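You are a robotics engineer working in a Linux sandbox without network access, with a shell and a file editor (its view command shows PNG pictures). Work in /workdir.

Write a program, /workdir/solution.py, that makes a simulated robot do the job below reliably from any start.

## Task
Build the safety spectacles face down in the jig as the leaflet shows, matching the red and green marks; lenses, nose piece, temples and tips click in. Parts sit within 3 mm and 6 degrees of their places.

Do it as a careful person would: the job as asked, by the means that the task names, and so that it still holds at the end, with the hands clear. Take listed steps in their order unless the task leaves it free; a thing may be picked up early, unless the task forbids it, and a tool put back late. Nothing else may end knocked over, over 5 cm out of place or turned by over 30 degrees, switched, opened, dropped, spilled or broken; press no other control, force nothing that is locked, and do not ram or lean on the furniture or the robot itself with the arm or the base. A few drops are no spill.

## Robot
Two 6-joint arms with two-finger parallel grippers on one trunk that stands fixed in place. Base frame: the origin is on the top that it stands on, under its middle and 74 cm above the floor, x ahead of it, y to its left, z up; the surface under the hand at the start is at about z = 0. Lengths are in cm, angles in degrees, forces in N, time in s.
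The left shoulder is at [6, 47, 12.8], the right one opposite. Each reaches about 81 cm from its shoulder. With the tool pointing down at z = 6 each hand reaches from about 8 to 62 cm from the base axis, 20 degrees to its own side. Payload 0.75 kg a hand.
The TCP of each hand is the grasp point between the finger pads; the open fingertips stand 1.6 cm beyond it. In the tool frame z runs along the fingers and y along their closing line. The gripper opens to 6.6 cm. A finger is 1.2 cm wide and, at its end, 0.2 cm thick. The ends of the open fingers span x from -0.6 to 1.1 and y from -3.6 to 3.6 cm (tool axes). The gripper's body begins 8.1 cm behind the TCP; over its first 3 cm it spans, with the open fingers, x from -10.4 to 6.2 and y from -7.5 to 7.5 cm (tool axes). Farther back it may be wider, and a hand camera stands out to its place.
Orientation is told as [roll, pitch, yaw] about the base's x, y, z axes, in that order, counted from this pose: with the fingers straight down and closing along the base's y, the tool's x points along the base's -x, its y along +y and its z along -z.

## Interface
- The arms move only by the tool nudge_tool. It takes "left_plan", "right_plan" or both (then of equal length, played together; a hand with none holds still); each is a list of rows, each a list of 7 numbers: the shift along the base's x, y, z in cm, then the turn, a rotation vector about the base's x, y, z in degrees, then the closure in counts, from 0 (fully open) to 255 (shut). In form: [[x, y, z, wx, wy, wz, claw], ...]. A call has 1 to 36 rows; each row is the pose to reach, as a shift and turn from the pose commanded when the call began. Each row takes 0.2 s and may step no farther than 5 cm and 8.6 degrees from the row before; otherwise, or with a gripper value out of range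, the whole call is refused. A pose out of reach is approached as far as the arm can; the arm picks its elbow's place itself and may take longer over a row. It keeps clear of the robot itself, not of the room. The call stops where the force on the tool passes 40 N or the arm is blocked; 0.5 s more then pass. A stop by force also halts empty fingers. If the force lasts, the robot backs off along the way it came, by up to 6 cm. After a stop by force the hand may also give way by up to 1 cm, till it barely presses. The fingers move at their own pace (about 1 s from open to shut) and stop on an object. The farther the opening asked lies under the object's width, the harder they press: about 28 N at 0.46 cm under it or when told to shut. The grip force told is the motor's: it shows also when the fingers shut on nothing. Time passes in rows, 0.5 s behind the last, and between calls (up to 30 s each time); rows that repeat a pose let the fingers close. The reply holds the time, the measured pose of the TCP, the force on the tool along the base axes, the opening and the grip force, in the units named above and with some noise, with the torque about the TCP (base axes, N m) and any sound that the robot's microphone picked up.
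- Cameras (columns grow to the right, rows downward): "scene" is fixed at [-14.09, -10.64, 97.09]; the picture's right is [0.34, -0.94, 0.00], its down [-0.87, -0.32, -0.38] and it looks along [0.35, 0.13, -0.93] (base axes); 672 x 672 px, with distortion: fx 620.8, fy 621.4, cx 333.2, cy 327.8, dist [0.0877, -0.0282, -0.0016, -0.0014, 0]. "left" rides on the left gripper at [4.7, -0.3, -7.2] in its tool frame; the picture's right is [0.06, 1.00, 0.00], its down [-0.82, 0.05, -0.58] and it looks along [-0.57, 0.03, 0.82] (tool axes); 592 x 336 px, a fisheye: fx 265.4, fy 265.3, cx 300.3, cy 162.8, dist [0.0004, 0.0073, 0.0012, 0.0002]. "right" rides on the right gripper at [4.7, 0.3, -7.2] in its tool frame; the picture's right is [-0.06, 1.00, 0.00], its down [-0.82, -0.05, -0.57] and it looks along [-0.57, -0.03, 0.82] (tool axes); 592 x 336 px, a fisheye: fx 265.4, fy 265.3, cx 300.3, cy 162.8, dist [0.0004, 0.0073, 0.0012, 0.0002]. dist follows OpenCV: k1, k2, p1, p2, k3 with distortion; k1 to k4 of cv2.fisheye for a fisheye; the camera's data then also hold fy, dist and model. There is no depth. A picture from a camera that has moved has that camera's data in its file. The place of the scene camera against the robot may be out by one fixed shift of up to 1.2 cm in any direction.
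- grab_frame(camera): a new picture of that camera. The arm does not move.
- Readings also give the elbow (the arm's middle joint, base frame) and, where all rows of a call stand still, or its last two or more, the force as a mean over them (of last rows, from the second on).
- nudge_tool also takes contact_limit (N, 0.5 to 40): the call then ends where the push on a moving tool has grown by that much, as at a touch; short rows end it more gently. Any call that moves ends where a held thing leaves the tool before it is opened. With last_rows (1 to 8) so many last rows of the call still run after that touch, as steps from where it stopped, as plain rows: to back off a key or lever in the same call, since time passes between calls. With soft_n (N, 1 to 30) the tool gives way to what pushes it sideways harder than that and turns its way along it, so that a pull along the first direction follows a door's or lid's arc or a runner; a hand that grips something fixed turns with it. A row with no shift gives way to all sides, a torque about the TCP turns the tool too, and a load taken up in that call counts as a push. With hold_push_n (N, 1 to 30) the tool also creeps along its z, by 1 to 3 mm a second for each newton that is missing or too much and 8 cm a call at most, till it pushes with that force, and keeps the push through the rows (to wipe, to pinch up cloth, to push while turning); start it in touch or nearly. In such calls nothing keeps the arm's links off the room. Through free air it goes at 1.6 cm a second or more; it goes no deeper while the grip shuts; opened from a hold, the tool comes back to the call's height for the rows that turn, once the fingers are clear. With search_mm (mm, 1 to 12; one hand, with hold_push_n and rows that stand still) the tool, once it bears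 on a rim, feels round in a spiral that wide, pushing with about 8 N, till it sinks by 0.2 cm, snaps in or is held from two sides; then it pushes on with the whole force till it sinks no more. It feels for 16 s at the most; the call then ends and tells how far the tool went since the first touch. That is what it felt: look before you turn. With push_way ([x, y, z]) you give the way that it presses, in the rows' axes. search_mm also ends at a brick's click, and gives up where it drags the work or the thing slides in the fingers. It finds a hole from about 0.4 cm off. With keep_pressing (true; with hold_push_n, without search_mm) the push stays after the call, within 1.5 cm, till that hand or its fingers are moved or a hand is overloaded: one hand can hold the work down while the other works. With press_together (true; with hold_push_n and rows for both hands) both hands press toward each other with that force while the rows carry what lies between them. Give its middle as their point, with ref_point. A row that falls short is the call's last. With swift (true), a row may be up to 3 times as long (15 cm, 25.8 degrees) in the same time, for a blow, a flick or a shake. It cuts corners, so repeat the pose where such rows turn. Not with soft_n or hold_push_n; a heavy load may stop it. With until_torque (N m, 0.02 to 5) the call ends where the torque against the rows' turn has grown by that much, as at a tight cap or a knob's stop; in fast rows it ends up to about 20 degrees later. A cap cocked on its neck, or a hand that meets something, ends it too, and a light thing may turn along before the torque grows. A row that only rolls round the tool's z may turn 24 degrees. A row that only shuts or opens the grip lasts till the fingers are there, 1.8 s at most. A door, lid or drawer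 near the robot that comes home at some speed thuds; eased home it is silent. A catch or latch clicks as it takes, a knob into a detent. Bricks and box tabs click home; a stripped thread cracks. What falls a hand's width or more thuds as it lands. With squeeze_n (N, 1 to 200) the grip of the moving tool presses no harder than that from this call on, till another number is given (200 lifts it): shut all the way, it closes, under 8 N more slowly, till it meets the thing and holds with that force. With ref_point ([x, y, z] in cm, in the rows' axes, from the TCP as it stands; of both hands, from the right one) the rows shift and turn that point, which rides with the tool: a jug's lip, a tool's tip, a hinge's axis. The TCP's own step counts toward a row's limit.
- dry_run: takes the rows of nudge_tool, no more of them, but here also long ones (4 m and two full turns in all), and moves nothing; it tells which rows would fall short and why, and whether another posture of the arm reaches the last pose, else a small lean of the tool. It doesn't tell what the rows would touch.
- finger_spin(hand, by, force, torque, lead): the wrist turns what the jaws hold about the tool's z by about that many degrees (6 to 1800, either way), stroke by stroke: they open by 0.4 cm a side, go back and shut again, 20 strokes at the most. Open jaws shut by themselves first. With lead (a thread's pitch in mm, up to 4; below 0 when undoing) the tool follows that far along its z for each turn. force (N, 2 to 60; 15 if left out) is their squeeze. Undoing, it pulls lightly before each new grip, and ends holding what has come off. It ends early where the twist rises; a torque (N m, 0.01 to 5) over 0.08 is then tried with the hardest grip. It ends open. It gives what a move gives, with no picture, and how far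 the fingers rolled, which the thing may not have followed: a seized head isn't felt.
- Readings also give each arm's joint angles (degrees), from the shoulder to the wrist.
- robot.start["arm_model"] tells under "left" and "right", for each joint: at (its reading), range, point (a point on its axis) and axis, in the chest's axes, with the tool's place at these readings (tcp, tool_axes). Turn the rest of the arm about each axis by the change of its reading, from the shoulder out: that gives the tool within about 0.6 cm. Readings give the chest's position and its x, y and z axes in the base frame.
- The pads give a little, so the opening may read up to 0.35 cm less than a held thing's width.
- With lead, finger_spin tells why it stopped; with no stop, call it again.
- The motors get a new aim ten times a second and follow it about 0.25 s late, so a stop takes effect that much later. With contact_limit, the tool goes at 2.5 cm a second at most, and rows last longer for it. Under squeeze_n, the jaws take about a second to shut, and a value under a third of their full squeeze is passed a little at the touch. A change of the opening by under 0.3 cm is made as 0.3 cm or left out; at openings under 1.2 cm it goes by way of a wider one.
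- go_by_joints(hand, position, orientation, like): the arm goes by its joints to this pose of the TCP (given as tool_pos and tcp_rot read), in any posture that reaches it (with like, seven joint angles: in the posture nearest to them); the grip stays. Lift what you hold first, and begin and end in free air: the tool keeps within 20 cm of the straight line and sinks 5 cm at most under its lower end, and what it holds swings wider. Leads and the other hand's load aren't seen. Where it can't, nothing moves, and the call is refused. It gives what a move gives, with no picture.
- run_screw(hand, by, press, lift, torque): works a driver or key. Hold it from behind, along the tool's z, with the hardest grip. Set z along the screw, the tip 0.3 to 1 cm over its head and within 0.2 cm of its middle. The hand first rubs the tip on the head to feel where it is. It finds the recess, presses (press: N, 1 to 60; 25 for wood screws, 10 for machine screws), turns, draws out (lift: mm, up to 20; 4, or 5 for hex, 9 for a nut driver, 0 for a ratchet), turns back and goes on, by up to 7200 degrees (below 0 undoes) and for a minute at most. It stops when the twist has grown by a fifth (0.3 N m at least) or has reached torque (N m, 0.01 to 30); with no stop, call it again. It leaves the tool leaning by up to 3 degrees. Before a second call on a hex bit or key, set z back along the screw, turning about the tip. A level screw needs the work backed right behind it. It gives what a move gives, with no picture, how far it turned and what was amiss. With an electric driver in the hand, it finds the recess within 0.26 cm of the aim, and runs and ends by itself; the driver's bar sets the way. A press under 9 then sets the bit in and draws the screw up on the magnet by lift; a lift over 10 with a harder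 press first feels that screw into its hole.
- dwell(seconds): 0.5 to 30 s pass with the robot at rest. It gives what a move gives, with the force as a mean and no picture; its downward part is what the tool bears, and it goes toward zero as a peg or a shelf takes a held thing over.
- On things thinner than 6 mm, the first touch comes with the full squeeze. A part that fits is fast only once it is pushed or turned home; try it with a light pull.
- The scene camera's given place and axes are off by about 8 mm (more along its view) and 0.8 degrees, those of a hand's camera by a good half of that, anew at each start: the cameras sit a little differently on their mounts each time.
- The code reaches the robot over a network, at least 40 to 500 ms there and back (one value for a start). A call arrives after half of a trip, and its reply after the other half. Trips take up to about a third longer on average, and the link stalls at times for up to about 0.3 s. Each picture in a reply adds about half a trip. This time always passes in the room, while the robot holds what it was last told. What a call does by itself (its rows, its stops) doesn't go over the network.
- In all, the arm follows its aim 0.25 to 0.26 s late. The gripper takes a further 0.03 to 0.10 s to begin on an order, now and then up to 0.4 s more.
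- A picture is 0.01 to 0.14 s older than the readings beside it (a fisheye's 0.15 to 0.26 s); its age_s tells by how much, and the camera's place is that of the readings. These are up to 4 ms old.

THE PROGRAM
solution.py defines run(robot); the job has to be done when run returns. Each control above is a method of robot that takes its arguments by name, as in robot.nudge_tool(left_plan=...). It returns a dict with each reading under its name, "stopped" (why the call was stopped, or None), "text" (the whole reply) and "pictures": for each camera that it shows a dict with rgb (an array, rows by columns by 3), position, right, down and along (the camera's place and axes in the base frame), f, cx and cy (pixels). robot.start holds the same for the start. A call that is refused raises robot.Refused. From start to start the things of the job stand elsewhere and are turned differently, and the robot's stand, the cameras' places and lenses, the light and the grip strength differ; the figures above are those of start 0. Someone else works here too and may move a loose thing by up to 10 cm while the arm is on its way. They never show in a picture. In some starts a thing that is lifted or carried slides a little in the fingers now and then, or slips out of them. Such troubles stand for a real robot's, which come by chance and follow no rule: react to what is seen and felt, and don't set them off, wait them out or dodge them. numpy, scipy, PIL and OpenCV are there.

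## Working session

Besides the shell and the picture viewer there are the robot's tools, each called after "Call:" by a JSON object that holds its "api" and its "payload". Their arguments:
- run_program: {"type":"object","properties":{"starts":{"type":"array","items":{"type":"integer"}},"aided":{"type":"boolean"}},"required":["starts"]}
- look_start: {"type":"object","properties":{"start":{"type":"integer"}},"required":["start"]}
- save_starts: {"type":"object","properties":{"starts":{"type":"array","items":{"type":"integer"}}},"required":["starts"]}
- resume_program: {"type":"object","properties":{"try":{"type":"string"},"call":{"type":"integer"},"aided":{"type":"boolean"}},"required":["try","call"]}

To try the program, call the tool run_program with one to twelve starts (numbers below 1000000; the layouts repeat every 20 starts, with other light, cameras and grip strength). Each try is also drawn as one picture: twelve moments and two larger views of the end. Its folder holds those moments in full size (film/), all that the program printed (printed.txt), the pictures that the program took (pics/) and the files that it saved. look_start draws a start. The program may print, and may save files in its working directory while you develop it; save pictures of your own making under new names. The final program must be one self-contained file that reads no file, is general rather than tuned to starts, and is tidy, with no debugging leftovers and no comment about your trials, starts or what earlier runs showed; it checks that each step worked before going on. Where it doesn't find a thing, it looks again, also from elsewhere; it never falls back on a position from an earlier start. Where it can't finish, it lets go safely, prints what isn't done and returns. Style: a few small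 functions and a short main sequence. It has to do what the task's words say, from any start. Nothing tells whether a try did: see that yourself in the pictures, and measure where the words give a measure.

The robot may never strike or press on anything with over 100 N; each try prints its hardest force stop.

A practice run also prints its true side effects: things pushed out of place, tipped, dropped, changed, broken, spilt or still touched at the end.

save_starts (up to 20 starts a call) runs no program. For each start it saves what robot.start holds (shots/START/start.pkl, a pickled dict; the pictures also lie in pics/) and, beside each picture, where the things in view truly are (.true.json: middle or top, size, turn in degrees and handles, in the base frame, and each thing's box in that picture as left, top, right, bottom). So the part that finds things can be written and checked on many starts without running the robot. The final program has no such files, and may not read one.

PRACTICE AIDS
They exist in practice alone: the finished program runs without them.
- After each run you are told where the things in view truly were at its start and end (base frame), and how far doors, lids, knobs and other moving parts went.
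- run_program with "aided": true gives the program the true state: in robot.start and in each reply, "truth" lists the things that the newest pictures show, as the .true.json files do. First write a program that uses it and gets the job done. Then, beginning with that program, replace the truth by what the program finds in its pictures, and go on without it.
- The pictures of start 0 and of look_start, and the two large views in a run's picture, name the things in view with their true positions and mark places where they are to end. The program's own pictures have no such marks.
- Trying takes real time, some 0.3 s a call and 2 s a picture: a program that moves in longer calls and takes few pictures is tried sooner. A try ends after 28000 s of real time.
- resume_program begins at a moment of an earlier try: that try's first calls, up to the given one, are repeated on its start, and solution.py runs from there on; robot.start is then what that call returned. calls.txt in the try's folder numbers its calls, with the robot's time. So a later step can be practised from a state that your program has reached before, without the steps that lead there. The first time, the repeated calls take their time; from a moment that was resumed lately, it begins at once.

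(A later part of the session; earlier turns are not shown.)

Call:
{"api": "run_program", "payload": {"starts": [21,23,24,26,27,32,35,39,40,22,25,28], "aided": true}}

```text
start 21: the program ran to its end; ended at 2893 s after 1926 calls; force stops 0; side effects: none; picture: runs/031_start21/film.png
truly, at the start (base frame, cm): frame front middle [27.5, 32.0, 3.0], turned -90.0 degrees; side shield middle [27.1, -10.5, 3.2], turned -90.0 degrees; side shield middle [27.1, -15.5, 3.2], turned -90.0 degrees; red-dot lens middle [36.9, 36.9, 2.8], turned -90.0 degrees; red-band temple middle [36.0, -10.5, 6.2], turned -90.0 degrees; ear tip middle [34.9, -20.5, 4.0], turned -90.0 degrees; green-dot lens middle [36.8, 29.4, 2.4], turned -101.0 degrees; green-band temple middle [36.0, -15.5, 6.2], turned -90.0 degrees; ear tip middle [34.9, -25.5, 4.0], turned -90.0 degrees; nose piece middle [24.8, -0.4, 1.1], turned 101.0 degrees; leaflet middle [57.1, 9.1, 13.3], turned -78.0 degrees; steel test ball middle [49.0, 34.0, 1.2], turned -90.0 degrees
truly, at the end (base frame, cm): frame front middle [35.6, 6.3, 4.4], turned -68.0 degrees; side shield middle [35.9, 13.7, 6.8], turned -68.0 degrees; side shield middle [41.0, 0.9, 2.2], turned -68.0 degrees; red-dot lens middle [39.4, 33.2, 1.6], turned -70.0 degrees; red-band temple middle [37.8, 15.0, 5.4], turned -67.0 degrees; ear tip middle [34.9, -20.5, 4.0], turned -90.0 degrees; green-dot lens middle [36.7, 29.2, 2.4], turned -102.0 degrees; green-band temple middle [42.9, 2.4, 0.8], turned -68.0 degrees; ear tip middle [21.0, 18.4, 0.3], turned -143.0 degrees; nose piece middle [36.1, 6.5, 4.4], turned -68.0 degrees; steel test ball middle [49.0, 34.0, 1.2], turned -90.0 degrees
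red lens: dropped on purpose
red lens: it is nowhere to be seen
red lens: it is nowhere to be seen
green lens: it is nowhere to be seen
green lens: it is nowhere to be seen
nose piece: dropped on purpose
red side ear tip: dropped on purpose
red side ear tip: it slipped out of the fingers
red side ear tip: it slipped out of the fingers
red side ear tip: it does not go in
red side ear tip: it does not go in
frame: it is not where it was
frame: it is nowhere to be seen
frame: it is nowhere to be seen
The spectacles are built.

start 23: the program ran to its end; ended at 2178 s after 1198 calls; force stops 2, the hardest at 55 N; side effects: none; picture: runs/031_start23/film.png
truly, at the start (base frame, cm): frame front middle [27.5, 27.0, 3.0], turned -90.0 degrees; side shield middle [27.1, -15.5, 3.2], turned -90.0 degrees; side shield middle [27.1, -20.5, 3.2], turned -90.0 degrees; red-dot lens middle [37.0, 31.4, 2.8], turned -99.0 degrees; red-band temple middle [36.0, -15.5, 6.2], turned -90.0 degrees; ear tip middle [34.9, -25.5, 4.0], turned -90.0 degrees; green-dot lens middle [37.0, 22.0, 2.8], turned -90.0 degrees; green-band temple middle [36.0, -20.5, 6.2], turned -90.0 degrees; ear tip middle [34.9, -30.5, 4.0], turned -90.0 degrees; nose piece middle [34.0, -34.7, 1.0], turned 94.0 degrees; leaflet middle [58.1, -8.0, 13.3], turned -101.0 degrees; steel test ball middle [49.0, 29.0, 1.2], turned -90.0 degrees
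truly, at the end (base frame, cm): frame front middle [31.0, 2.0, 3.6], turned -89.0 degrees; side shield middle [30.5, 9.2, 5.9], turned -89.0 degrees; side shield middle [30.7, -5.2, 5.9], turned -88.0 degrees; red-dot lens middle [31.0, 5.8, 3.5], turned -89.0 degrees; red-band temple middle [31.9, 9.2, 8.9], turned -91.0 degrees; ear tip middle [31.2, -5.2, 15.4], turned -85.0 degrees; green-dot lens middle [31.0, -1.7, 3.5], turned -89.0 degrees; green-band temple middle [32.1, -5.2, 8.9], turned -88.0 degrees; ear tip middle [31.1, 9.2, 15.4], turned -88.0 degrees; nose piece middle [31.1, 2.0, 4.0], turned -89.0 degrees; steel test ball middle [49.0, 29.0, 1.2], turned -90.0 degrees
nose piece: it is not where it was
nose piece: the fingers missed it
nose piece: it is not where it was
green side shield: dropped on purpose
red side ear tip: dropped on purpose
solution.py:1583: UserWarning: Gimbal lock detected. Setting third angle to zero since it is not possible to uniquely determine all angles.
  log(' ', f.__name__, *show, *state_of(a), *([np.array(a[-1])] if f.__name__ in ('examine',) else []), *(['inhand', rel(a[1].T @ a[1].grip.T, a[1].grip.hand), 'grip', gtext(a[1].grip)] if f.__name__ == 'take' else []))
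green side ear tip: dropped on purpose
The spectacles are built.

start 24: the program ran to its end; ended at 1879 s after 1095 calls; force stops 0; side effects: none; picture: runs/031_start24/film.png
truly, at the start (base frame, cm): frame front middle [22.5, 37.0, 3.0], turned -90.0 degrees; side shield middle [22.1, -5.5, 3.2], turned -90.0 degrees; side shield middle [22.1, -10.5, 3.2], turned -90.0 degrees; red-dot lens middle [32.0, 42.0, 2.8], turned -90.0 degrees; red-band temple middle [31.0, -5.5, 6.2], turned -90.0 degrees; ear tip middle [29.9, -15.5, 4.0], turned -90.0 degrees; green-dot lens middle [31.5, 35.2, 2.3], turned -81.0 degrees; green-band temple middle [31.0, -10.5, 6.2], turned -90.0 degrees; ear tip middle [29.9, -20.5, 4.0], turned -90.0 degrees; nose piece middle [31.3, -27.3, 0.8], turned 49.0 degrees; leaflet middle [52.1, -1.7, 13.3], turned -109.0 degrees; steel test ball middle [44.0, 39.0, 1.2], turned -90.0 degrees
truly, at the end (base frame, cm): frame front middle [26.0, 12.0, 3.6], turned -89.0 degrees; side shield middle [25.5, 19.2, 5.9], turned -89.0 degrees; side shield middle [22.1, -10.5, 3.2], turned -90.0 degrees; red-dot lens middle [26.0, 15.8, 3.5], turned -89.0 degrees; red-band temple middle [26.9, 19.2, 8.9], turned -89.0 degrees; ear tip middle [29.8, -15.5, 4.0], turned -89.0 degrees; green-dot lens middle [26.1, 8.3, 3.5], turned -89.0 degrees; green-band temple middle [34.5, 4.9, 1.9], turned -83.0 degrees; ear tip middle [36.3, -17.5, 0.3], turned -75.0 degrees; nose piece middle [26.1, 12.0, 4.0], turned -89.0 degrees; steel test ball middle [44.0, 39.0, 1.2], turned -90.0 degrees
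green lens: it does not go in
green temple: dropped on purpose
green temple: it is nowhere to be seen
green temple: it is nowhere to be seen
red side ear tip: dropped on purpose
frame: it is in its seat after all
red side ear tip: there is no room to grip it
red side ear tip: there is no room to grip it
red side ear tip: there is no room to grip it
red side ear tip: there is no room to grip it
The spectacles are built.

start 26: the program ran to its end; ended at 2116 s after 961 calls; force stops 0; side effects: none; picture: runs/031_start26/film.png
truly, at the start (base frame, cm): frame front middle [17.5, 17.0, 3.0], turned -90.0 degrees; side shield middle [17.1, -25.5, 3.2], turned -90.0 degrees; side shield middle [17.1, -30.5, 3.2], turned -90.0 degrees; red-dot lens middle [26.6, 22.4, 2.8], turned -88.0 degrees; red-band temple middle [26.0, -25.5, 6.2], turned -90.0 degrees; ear tip middle [24.9, -35.5, 4.0], turned -90.0 degrees; green-dot lens middle [26.8, 13.4, 2.7], turned -93.0 degrees; green-band temple middle [26.0, -30.5, 6.2], turned -90.0 degrees; ear tip middle [24.9, -40.5, 4.0], turned -90.0 degrees; nose piece middle [14.0, -19.9, 1.1], turned 115.0 degrees; leaflet middle [48.0, -11.7, 13.3], turned -94.0 degrees; steel test ball middle [39.0, 19.0, 1.2], turned -90.0 degrees
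truly, at the end (base frame, cm): frame front middle [21.0, -8.0, 3.6], turned -91.0 degrees; side shield middle [20.7, -0.8, 5.9], turned -91.0 degrees; side shield middle [20.5, -15.2, 5.9], turned -92.0 degrees; red-dot lens middle [21.1, -4.3, 3.5], turned -91.0 degrees; red-band temple middle [22.1, -0.8, 8.9], turned -91.0 degrees; ear tip middle [21.1, -15.3, 15.4], turned -89.0 degrees; green-dot lens middle [30.7, 8.6, 1.6], turned -105.0 degrees; green-band temple middle [21.9, -15.2, 8.9], turned -89.0 degrees; ear tip middle [21.2, -0.8, 15.4], turned -92.0 degrees; nose piece middle [21.1, -8.0, 4.0], turned -92.0 degrees; steel test ball middle [39.0, 19.0, 1.2], turned -90.0 degrees; leaflet middle [48.0, -11.7, 13.3], turned -94.0 degrees
green lens: dropped on purpose
green lens: it is nowhere to be seen
green lens: it is nowhere to be seen
green temple: dropped on purpose
green side ear tip: dropped on purpose
The spectacles are built.

start 27: the program ran to its end; ended at 1998 s after 1087 calls; force stops 0; side effects: none; picture: runs/031_start27/film.png
truly, at the start (base frame, cm): frame front middle [27.5, 32.0, 3.0], turned -90.0 degrees; side shield middle [27.1, -10.5, 3.2], turned -90.0 degrees; side shield middle [27.1, -15.5, 3.2], turned -90.0 degrees; red-dot lens middle [37.0, 37.0, 2.8], turned -90.0 degrees; red-band temple middle [36.0, -10.5, 6.2], turned -90.0 degrees; ear tip middle [34.9, -20.5, 4.0], turned -90.0 degrees; green-dot lens middle [36.3, 28.3, 2.7], turned -94.0 degrees; green-band temple middle [36.0, -15.5, 6.2], turned -90.0 degrees; ear tip middle [34.9, -25.5, 4.0], turned -90.0 degrees; nose piece middle [36.7, 1.9, 1.0], turned -170.0 degrees; leaflet middle [54.8, -3.0, 13.3], turned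 -75.0 degrees; steel test ball middle [49.0, 34.0, 1.2], turned -90.0 degrees
truly, at the end (base frame, cm): frame front middle [31.0, 7.0, 3.6], turned -90.0 degrees; side shield middle [24.9, -6.6, 1.0], turned -85.0 degrees; side shield middle [30.5, -0.3, 5.9], turned -89.0 degrees; red-dot lens middle [31.0, 10.7, 3.5], turned -90.0 degrees; red-band temple middle [32.0, 14.2, 8.9], turned -91.0 degrees; ear tip middle [31.1, -0.2, 15.4], turned -89.0 degrees; green-dot lens middle [31.0, 3.2, 3.5], turned -90.0 degrees; green-band temple middle [31.9, -0.2, 8.9], turned -88.0 degrees; ear tip middle [31.1, 14.2, 15.4], turned -91.0 degrees; nose piece middle [36.7, 1.9, 1.0], turned -170.0 degrees; steel test ball middle [49.0, 34.0, 1.2], turned -90.0 degrees
nose piece: it is nowhere to be seen
nose piece: it is nowhere to be seen
red side shield: dropped on purpose
red side shield: the fingers missed it
red side shield: it is not where it was
red side shield: the fingers missed it
red side shield: there is no room to grip it
green side ear tip: dropped on purpose
The spectacles are built.

start 32: the program ran to its end; ended at 1583 s after 723 calls; force stops 0; side effects: none; picture: runs/031_start32/film.png
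truly, at the start (base frame, cm): frame front middle [17.5, 27.0, 3.0], turned -90.0 degrees; side shield middle [17.1, -15.5, 3.2], turned -90.0 degrees; side shield middle [17.1, -20.5, 3.2], turned -90.0 degrees; red-dot lens middle [27.0, 32.0, 2.8], turned -90.0 degrees; red-band temple middle [26.0, -15.5, 6.2], turned -90.0 degrees; ear tip middle [24.9, -25.5, 4.0], turned -90.0 degrees; green-dot lens middle [26.5, 22.5, 2.8], turned -88.0 degrees; green-band temple middle [26.0, -20.5, 6.2], turned -90.0 degrees; ear tip middle [24.9, -30.5, 4.0], turned -90.0 degrees; nose piece middle [8.6, 4.8, 0.8], turned -158.0 degrees; leaflet middle [46.2, -6.9, 13.3], turned -106.0 degrees; steel test ball middle [39.0, 29.0, 1.2], turned -90.0 degrees
truly, at the end (base frame, cm): frame front middle [21.0, 1.9, 3.6], turned -90.0 degrees; side shield middle [17.1, -15.5, 3.2], turned -90.0 degrees; side shield middle [20.6, -5.2, 5.9], turned -90.0 degrees; red-dot lens middle [21.0, 5.7, 3.5], turned -89.0 degrees; red-band temple middle [26.0, -14.9, 6.2], turned -90.0 degrees; ear tip middle [21.2, -5.2, 15.4], turned -90.0 degrees; green-dot lens middle [21.0, -1.8, 3.5], turned -90.0 degrees; green-band temple middle [22.0, -5.2, 8.9], turned -90.0 degrees; ear tip middle [24.9, -30.5, 4.0], turned -90.0 degrees; nose piece middle [21.0, 1.9, 4.0], turned -89.0 degrees; steel test ball middle [39.0, 29.0, 1.2], turned -90.0 degrees
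frame: dropped on purpose
red temple: dropped on purpose
red temple: it is nowhere to be seen
red temple: it is nowhere to be seen
The spectacles are built.

start 35: the program ran to its end; ended at 1321 s after 747 calls; force stops 0; side effects: none; picture: runs/031_start35/film.png
truly, at the start (base frame, cm): frame front middle [27.5, 32.0, 3.0], turned -90.0 degrees; side shield middle [27.1, -10.5, 3.2], turned -90.0 degrees; side shield middle [27.1, -15.5, 3.2], turned -90.0 degrees; red-dot lens middle [36.2, 35.8, 2.7], turned -91.0 degrees; red-band temple middle [36.0, -10.5, 6.2], turned -90.0 degrees; ear tip middle [34.9, -20.5, 4.0], turned -90.0 degrees; green-dot lens middle [36.6, 28.4, 2.7], turned -89.0 degrees; green-band temple middle [36.0, -15.5, 6.2], turned -90.0 degrees; ear tip middle [34.9, -25.5, 4.0], turned -90.0 degrees; nose piece middle [15.7, 7.7, 0.8], turned -101.0 degrees; leaflet middle [57.6, 4.1, 13.3], turned -100.0 degrees; steel test ball middle [49.0, 34.0, 1.2], turned -90.0 degrees
truly, at the end (base frame, cm): frame front middle [31.0, 7.0, 3.6], turned -91.0 degrees; side shield middle [27.1, -10.5, 3.2], turned -90.0 degrees; side shield middle [30.5, -0.3, 5.9], turned -90.0 degrees; red-dot lens middle [31.1, 10.7, 3.5], turned -91.0 degrees; red-band temple middle [38.2, -17.6, 1.9], turned -174.0 degrees; ear tip middle [31.1, -0.2, 15.4], turned -90.0 degrees; green-dot lens middle [31.0, 3.2, 3.5], turned -92.0 degrees; green-band temple middle [31.9, -0.3, 8.9], turned -89.0 degrees; ear tip middle [34.9, -25.5, 4.0], turned -90.0 degrees; nose piece middle [31.1, 7.0, 4.0], turned -91.0 degrees; steel test ball middle [49.0, 34.0, 1.2], turned -90.0 degrees
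red temple: dropped on purpose
red temple: it is nowhere to be seen
red temple: it is nowhere to be seen
The spectacles are built.

start 39: the program ran to its end; ended at 1896 s after 1052 calls; force stops 0; side effects: none; picture: runs/031_start39/film.png
truly, at the start (base frame, cm): frame front middle [27.5, 22.0, 3.0], turned -90.0 degrees; side shield middle [27.1, -20.5, 3.2], turned -90.0 degrees; side shield middle [27.1, -25.5, 3.2], turned -90.0 degrees; red-dot lens middle [37.0, 27.0, 2.8], turned -90.0 degrees; red-band temple middle [36.0, -20.5, 6.2], turned -90.0 degrees; ear tip middle [34.9, -30.5, 4.0], turned -90.0 degrees; green-dot lens middle [36.7, 17.9, 2.8], turned -86.0 degrees; green-band temple middle [36.0, -25.5, 6.2], turned -90.0 degrees; ear tip middle [34.9, -35.5, 4.0], turned -90.0 degrees; nose piece middle [15.1, -9.1, 0.8], turned -17.0 degrees; leaflet middle [57.0, -3.6, 13.3], turned -98.0 degrees; steel test ball middle [49.0, 24.0, 1.2], turned -90.0 degrees
truly, at the end (base frame, cm): frame front middle [31.0, -3.1, 3.6], turned -89.0 degrees; side shield middle [30.5, 4.0, 5.9], turned -82.0 degrees; side shield middle [27.1, -25.5, 3.2], turned -90.0 degrees; red-dot lens middle [30.9, 0.7, 3.5], turned -89.0 degrees; red-band temple middle [31.9, 4.2, 8.9], turned -88.0 degrees; ear tip middle [34.9, -30.5, 4.0], turned -90.0 degrees; green-dot lens middle [31.0, -6.8, 3.5], turned -89.0 degrees; green-band temple middle [25.9, -15.9, 0.2], turned 5.0 degrees; ear tip middle [31.1, 4.1, 15.4], turned -86.0 degrees; nose piece middle [31.0, -3.1, 4.0], turned -89.0 degrees; steel test ball middle [49.0, 24.0, 1.2], turned -90.0 degrees
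red lens: it slipped out of the fingers
red lens: the fingers missed it
green temple: dropped on purpose
green temple: it is not where it was
green temple: it is not where it was
green temple: it is not where it was
green temple: it is not where it was
red side ear tip: dropped on purpose
solution.py:1583: UserWarning: Gimbal lock detected. Setting third angle to zero since it is not possible to uniquely determine all angles.
  log(' ', f.__name__, *show, *state_of(a), *([np.array(a[-1])] if f.__name__ in ('examine',) else []), *(['inhand', rel(a[1].T @ a[1].grip.T, a[1].grip.hand), 'grip', gtext(a[1].grip)] if f.__name__ == 'take' else []))
red side ear tip: it is not where it was
red side ear tip: the fingers missed it
red side ear tip: it is not where it was
The spectacles are built.

start 40: the program ran to its end; ended at 1355 s after 701 calls; force stops 0; side effects: none; picture: runs/031_start40/film.png
truly, at the start (base frame, cm): frame front middle [22.5, 27.0, 3.0], turned -90.0 degrees; side shield middle [22.1, -15.5, 3.2], turned -90.0 degrees; side shield middle [22.1, -20.5, 3.2], turned -90.0 degrees; red-dot lens middle [32.0, 32.0, 2.8], turned -90.0 degrees; red-band temple middle [31.0, -15.5, 6.2], turned -90.0 degrees; ear tip middle [29.9, -25.5, 4.0], turned -90.0 degrees; green-dot lens middle [32.2, 22.0, 2.8], turned -92.0 degrees; green-band temple middle [31.0, -20.5, 6.2], turned -90.0 degrees; ear tip middle [29.9, -30.5, 4.0], turned -90.0 degrees; nose piece middle [30.6, -38.3, 0.8], turned 94.0 degrees; leaflet middle [51.0, -10.6, 13.3], turned -93.0 degrees; steel test ball middle [44.0, 29.0, 1.2], turned -90.0 degrees
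truly, at the end (base frame, cm): frame front middle [26.0, 2.0, 3.6], turned -90.0 degrees; side shield middle [22.1, -15.5, 3.2], turned -90.0 degrees; side shield middle [25.6, -5.2, 5.9], turned -91.0 degrees; red-dot lens middle [26.0, 5.7, 3.5], turned -90.0 degrees; red-band temple middle [27.5, -23.5, 1.9], turned 146.0 degrees; ear tip middle [26.1, -5.2, 15.4], turned -90.0 degrees; green-dot lens middle [26.0, -1.8, 3.5], turned -90.0 degrees; green-band temple middle [27.0, -5.2, 8.9], turned -90.0 degrees; ear tip middle [29.9, -30.5, 4.0], turned -90.0 degrees; nose piece middle [26.0, 2.0, 4.0], turned -90.0 degrees; steel test ball middle [44.0, 29.0, 1.2], turned -90.0 degrees; leaflet middle [51.0, -10.6, 13.3], turned -93.0 degrees
red temple: dropped on purpose
red temple: it is not where it was
red temple: it is not where it was
red temple: it is not where it was
red temple: it is not where it was
The spectacles are built.

start 22: the program ran to its end; ended at 2053 s after 985 calls; force stops 0; side effects: none; picture: runs/031_start22/film.png
truly, at the start (base frame, cm): frame front middle [28.0, 22.0, 3.0], turned -91.0 degrees; side shield middle [27.1, -20.5, 3.2], turned -90.0 degrees; side shield middle [27.1, -25.5, 3.2], turned -90.0 degrees; red-dot lens middle [37.0, 27.0, 2.8], turned -90.0 degrees; red-band temple middle [36.0, -20.5, 6.2], turned -90.0 degrees; ear tip middle [34.9, -30.5, 4.0], turned -90.0 degrees; green-dot lens middle [37.0, 18.8, 2.6], turned -98.0 degrees; green-band temple middle [36.0, -25.5, 6.2], turned -90.0 degrees; ear tip middle [34.9, -35.5, 4.0], turned -90.0 degrees; nose piece middle [42.7, -44.0, 0.8], turned -57.0 degrees; leaflet middle [52.0, -10.9, 13.3], turned -79.0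 degrees; steel test ball middle [49.0, 24.0, 1.2], turned -90.0 degrees
truly, at the end (base frame, cm): frame front middle [31.0, -3.0, 3.6], turned -90.0 degrees; side shield middle [25.3, 9.6, 1.8], turned 56.0 degrees; side shield middle [30.5, -10.2, 5.9], turned -89.0 degrees; red-dot lens middle [31.0, 0.8, 3.5], turned -90.0 degrees; red-band temple middle [32.0, 4.2, 8.9], turned -87.0 degrees; ear tip middle [18.1, -7.4, 0.3], turned -102.0 degrees; green-dot lens middle [28.2, -9.7, 3.6], turned -31.0 degrees; green-band temple middle [31.9, -10.2, 8.9], turned -87.0 degrees; ear tip middle [31.2, 4.2, 15.4], turned -89.0 degrees; nose piece middle [31.0, -2.9, 4.0], turned -91.0 degrees; steel test ball middle [49.0, 24.0, 1.2], turned -90.0 degrees; leaflet middle [52.0, -10.9, 13.3], turned -79.0 degrees
green lens: it slipped out of the fingers
green lens: it is nowhere to be seen
green lens: it is nowhere to be seen
red side shield: it is not where it was
red side shield: dropped on purpose
red side shield: there is no room to grip it
red side shield: there is no room to grip it
red side shield: it is not where it was
red side ear tip: dropped on purpose
green side ear tip: dropped on purpose
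green side ear tip: there is no room to grip it
green side ear tip: there is no room to grip it
green side ear tip: the fingers missed it
green side ear tip: it is not where it was
The spectacles are built.

start 25: the program ran to its end; ended at 3023 s after 1510 calls; force stops 1, the hardest at 58 N; side effects: none; picture: runs/031_start25/film.png
truly, at the start (base frame, cm): frame front middle [17.5, 32.0, 3.0], turned -90.0 degrees; side shield middle [17.1, -10.5, 3.2], turned -90.0 degrees; side shield middle [17.1, -15.5, 3.2], turned -90.0 degrees; red-dot lens middle [27.0, 36.3, 2.8], turned -89.0 degrees; red-band temple middle [26.0, -10.5, 6.2], turned -90.0 degrees; ear tip middle [24.9, -20.5, 4.0], turned -90.0 degrees; green-dot lens middle [27.2, 28.4, 2.7], turned -84.0 degrees; green-band temple middle [26.0, -15.5, 6.2], turned -90.0 degrees; ear tip middle [24.9, -25.5, 4.0], turned -90.0 degrees; nose piece middle [15.4, -4.2, 1.2], turned -42.0 degrees; leaflet middle [47.4, 3.4, 13.3], turned -103.0 degrees; steel test ball middle [39.0, 34.0, 1.2], turned -90.0 degrees
truly, at the end (base frame, cm): frame front middle [21.0, 7.0, 3.6], turned -90.0 degrees; side shield middle [20.6, 14.4, 5.9], turned -95.0 degrees; side shield middle [37.4, -30.3, 0.3], turned 61.0 degrees; red-dot lens middle [21.0, 10.8, 3.5], turned -90.0 degrees; red-band temple middle [22.0, 14.2, 8.9], turned -90.0 degrees; ear tip middle [21.2, -0.1, 15.4], turned -92.0 degrees; green-dot lens middle [21.0, 3.3, 3.5], turned -91.0 degrees; green-band temple middle [22.0, -0.2, 8.9], turned -91.0 degrees; ear tip middle [21.1, 14.2, 15.4], turned -90.0 degrees; nose piece middle [21.0, 7.1, 4.0], turned -91.0 degrees; steel test ball middle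 [39.0, 34.0, 1.2], turned -90.0 degrees
green side shield: dropped on purpose
green side shield: it slipped out of the fingers
green side shield: there is no room to grip it
green side shield: it is nowhere to be seen
red side ear tip: dropped on purpose
red side ear tip: the fingers missed it
green side ear tip: dropped on purpose
green side ear tip: there is no room to grip it
The spectacles are built.

start 28: the program ran to its end; ended at 1998 s after 912 calls; force stops 0; side effects: none; picture: runs/031_start28/film.png
truly, at the start (base frame, cm): frame front middle [27.5, 22.0, 3.0], turned -90.0 degrees; side shield middle [27.1, -20.5, 3.2], turned -90.0 degrees; side shield middle [27.1, -25.5, 3.2], turned -90.0 degrees; red-dot lens middle [37.0, 27.0, 2.8], turned -90.0 degrees; red-band temple middle [36.0, -20.5, 6.2], turned -90.0 degrees; ear tip middle [34.9, -30.5, 4.0], turned -90.0 degrees; green-dot lens middle [37.2, 20.0, 2.3], turned -93.0 degrees; green-band temple middle [36.0, -25.5, 6.2], turned -90.0 degrees; ear tip middle [34.9, -35.5, 4.0], turned -90.0 degrees; nose piece middle [38.2, -14.6, 0.8], turned 92.0 degrees; leaflet middle [56.8, -13.7, 13.3], turned -106.0 degrees; steel test ball middle [49.0, 24.0, 1.2], turned -90.0 degrees
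truly, at the end (base frame, cm): frame front middle [31.0, -3.0, 3.6], turned -90.0 degrees; side shield middle [27.1, -20.5, 3.2], turned -90.0 degrees; side shield middle [30.6, -10.1, 5.9], turned -90.0 degrees; red-dot lens middle [31.0, 0.8, 3.5], turned -90.0 degrees; red-band temple middle [40.5, 1.2, 0.2], turned -95.0 degrees; ear tip middle [31.1, -10.2, 15.5], turned -90.0 degrees; green-dot lens middle [31.0, -6.7, 3.5], turned -91.0 degrees; green-band temple middle [32.0, -10.2, 8.9], turned -90.0 degrees; ear tip middle [34.9, -35.5, 4.0], turned -90.0 degrees; nose piece middle [31.1, -2.9, 4.0], turned -91.0 degrees; steel test ball middle [49.0, 24.0, 1.2], turned -90.0 degrees; leaflet middle [56.8, -13.7, 13.3], turned -106.0 degrees
red temple: dropped on purpose
red temple: it is nowhere to be seen
red temple: it is nowhere to be seen
green side shield: dropped on purpose
green side ear tip: dropped on purpose
green side ear tip: there is no room to grip it
green side ear tip: there is no room to grip it
The spectacles are built.
```

```bash
cd /workdir; ls; ls dev runs | head -120; wc -l src/*.py
```

```text
dev
pics
runs
shots
solution.py
src
start0
dev:
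E.pkl
E2.pkl
ba.py
base.py
c1.py
c2.py
c3.py
c4.py
cam.py
dbg.py
ds.py
e1.py
e2.py
e3.py
e4.py
e5.py
e6.py
e7.py
ed.py
emb.py
f0.py
f1.py
f2.py
f3.py
f4.py
g.pkl
g0.py
g1.py
g2.pkl
g2.py
g3.pkl
g4.pkl
geo.py
h1.py
kin.py
m0.py
m1.py
m2.py
m3.py
m4.py
m5.py
m6.py
m7.py
mk.sh
mk_cell.py
o1.py
o2.py
o3.py
o4.py
off.py
old
ov.py
p1.py
p2.py
p3.py
p4.py
p5.py
plot.py
r2.py
reach.py
rect.py
rt.py
s1.py
sheet.py
src_v1
src_v2
src_v3
state.py
sum.sh
t1.py
t2.py
t3.py
tr.py
vis.py
x0.py
x1.py
x2.py
x3.py
z1.py
z2.py
z3.py
z4.py
z5.py
z6.py
z7.py

runs:
002_start0
003_start0
004_start0
005_start0
005_start20
006_start0
007_start0
007_start20
008_start0
008_start20
009_start0
010_start0
011_start0
012_start0
013_start0
014_start0
015_start0
016_start0
017_start0
018_start0
019_start0
020_start0
021_start1
021_start12
021_start13
021_start15
021_start2
021_start3
021_start5
021_start6
021_start7
022_start0
   79 src/1_math.py
  219 src/2_shapes.py
  100 src/3_view.py
  167 src/4_world.py
   99 src/5_find.py
  270 src/6_arm.py
  211 src/7_cell.py
  363 src/8_skills.py
 1508 total
```

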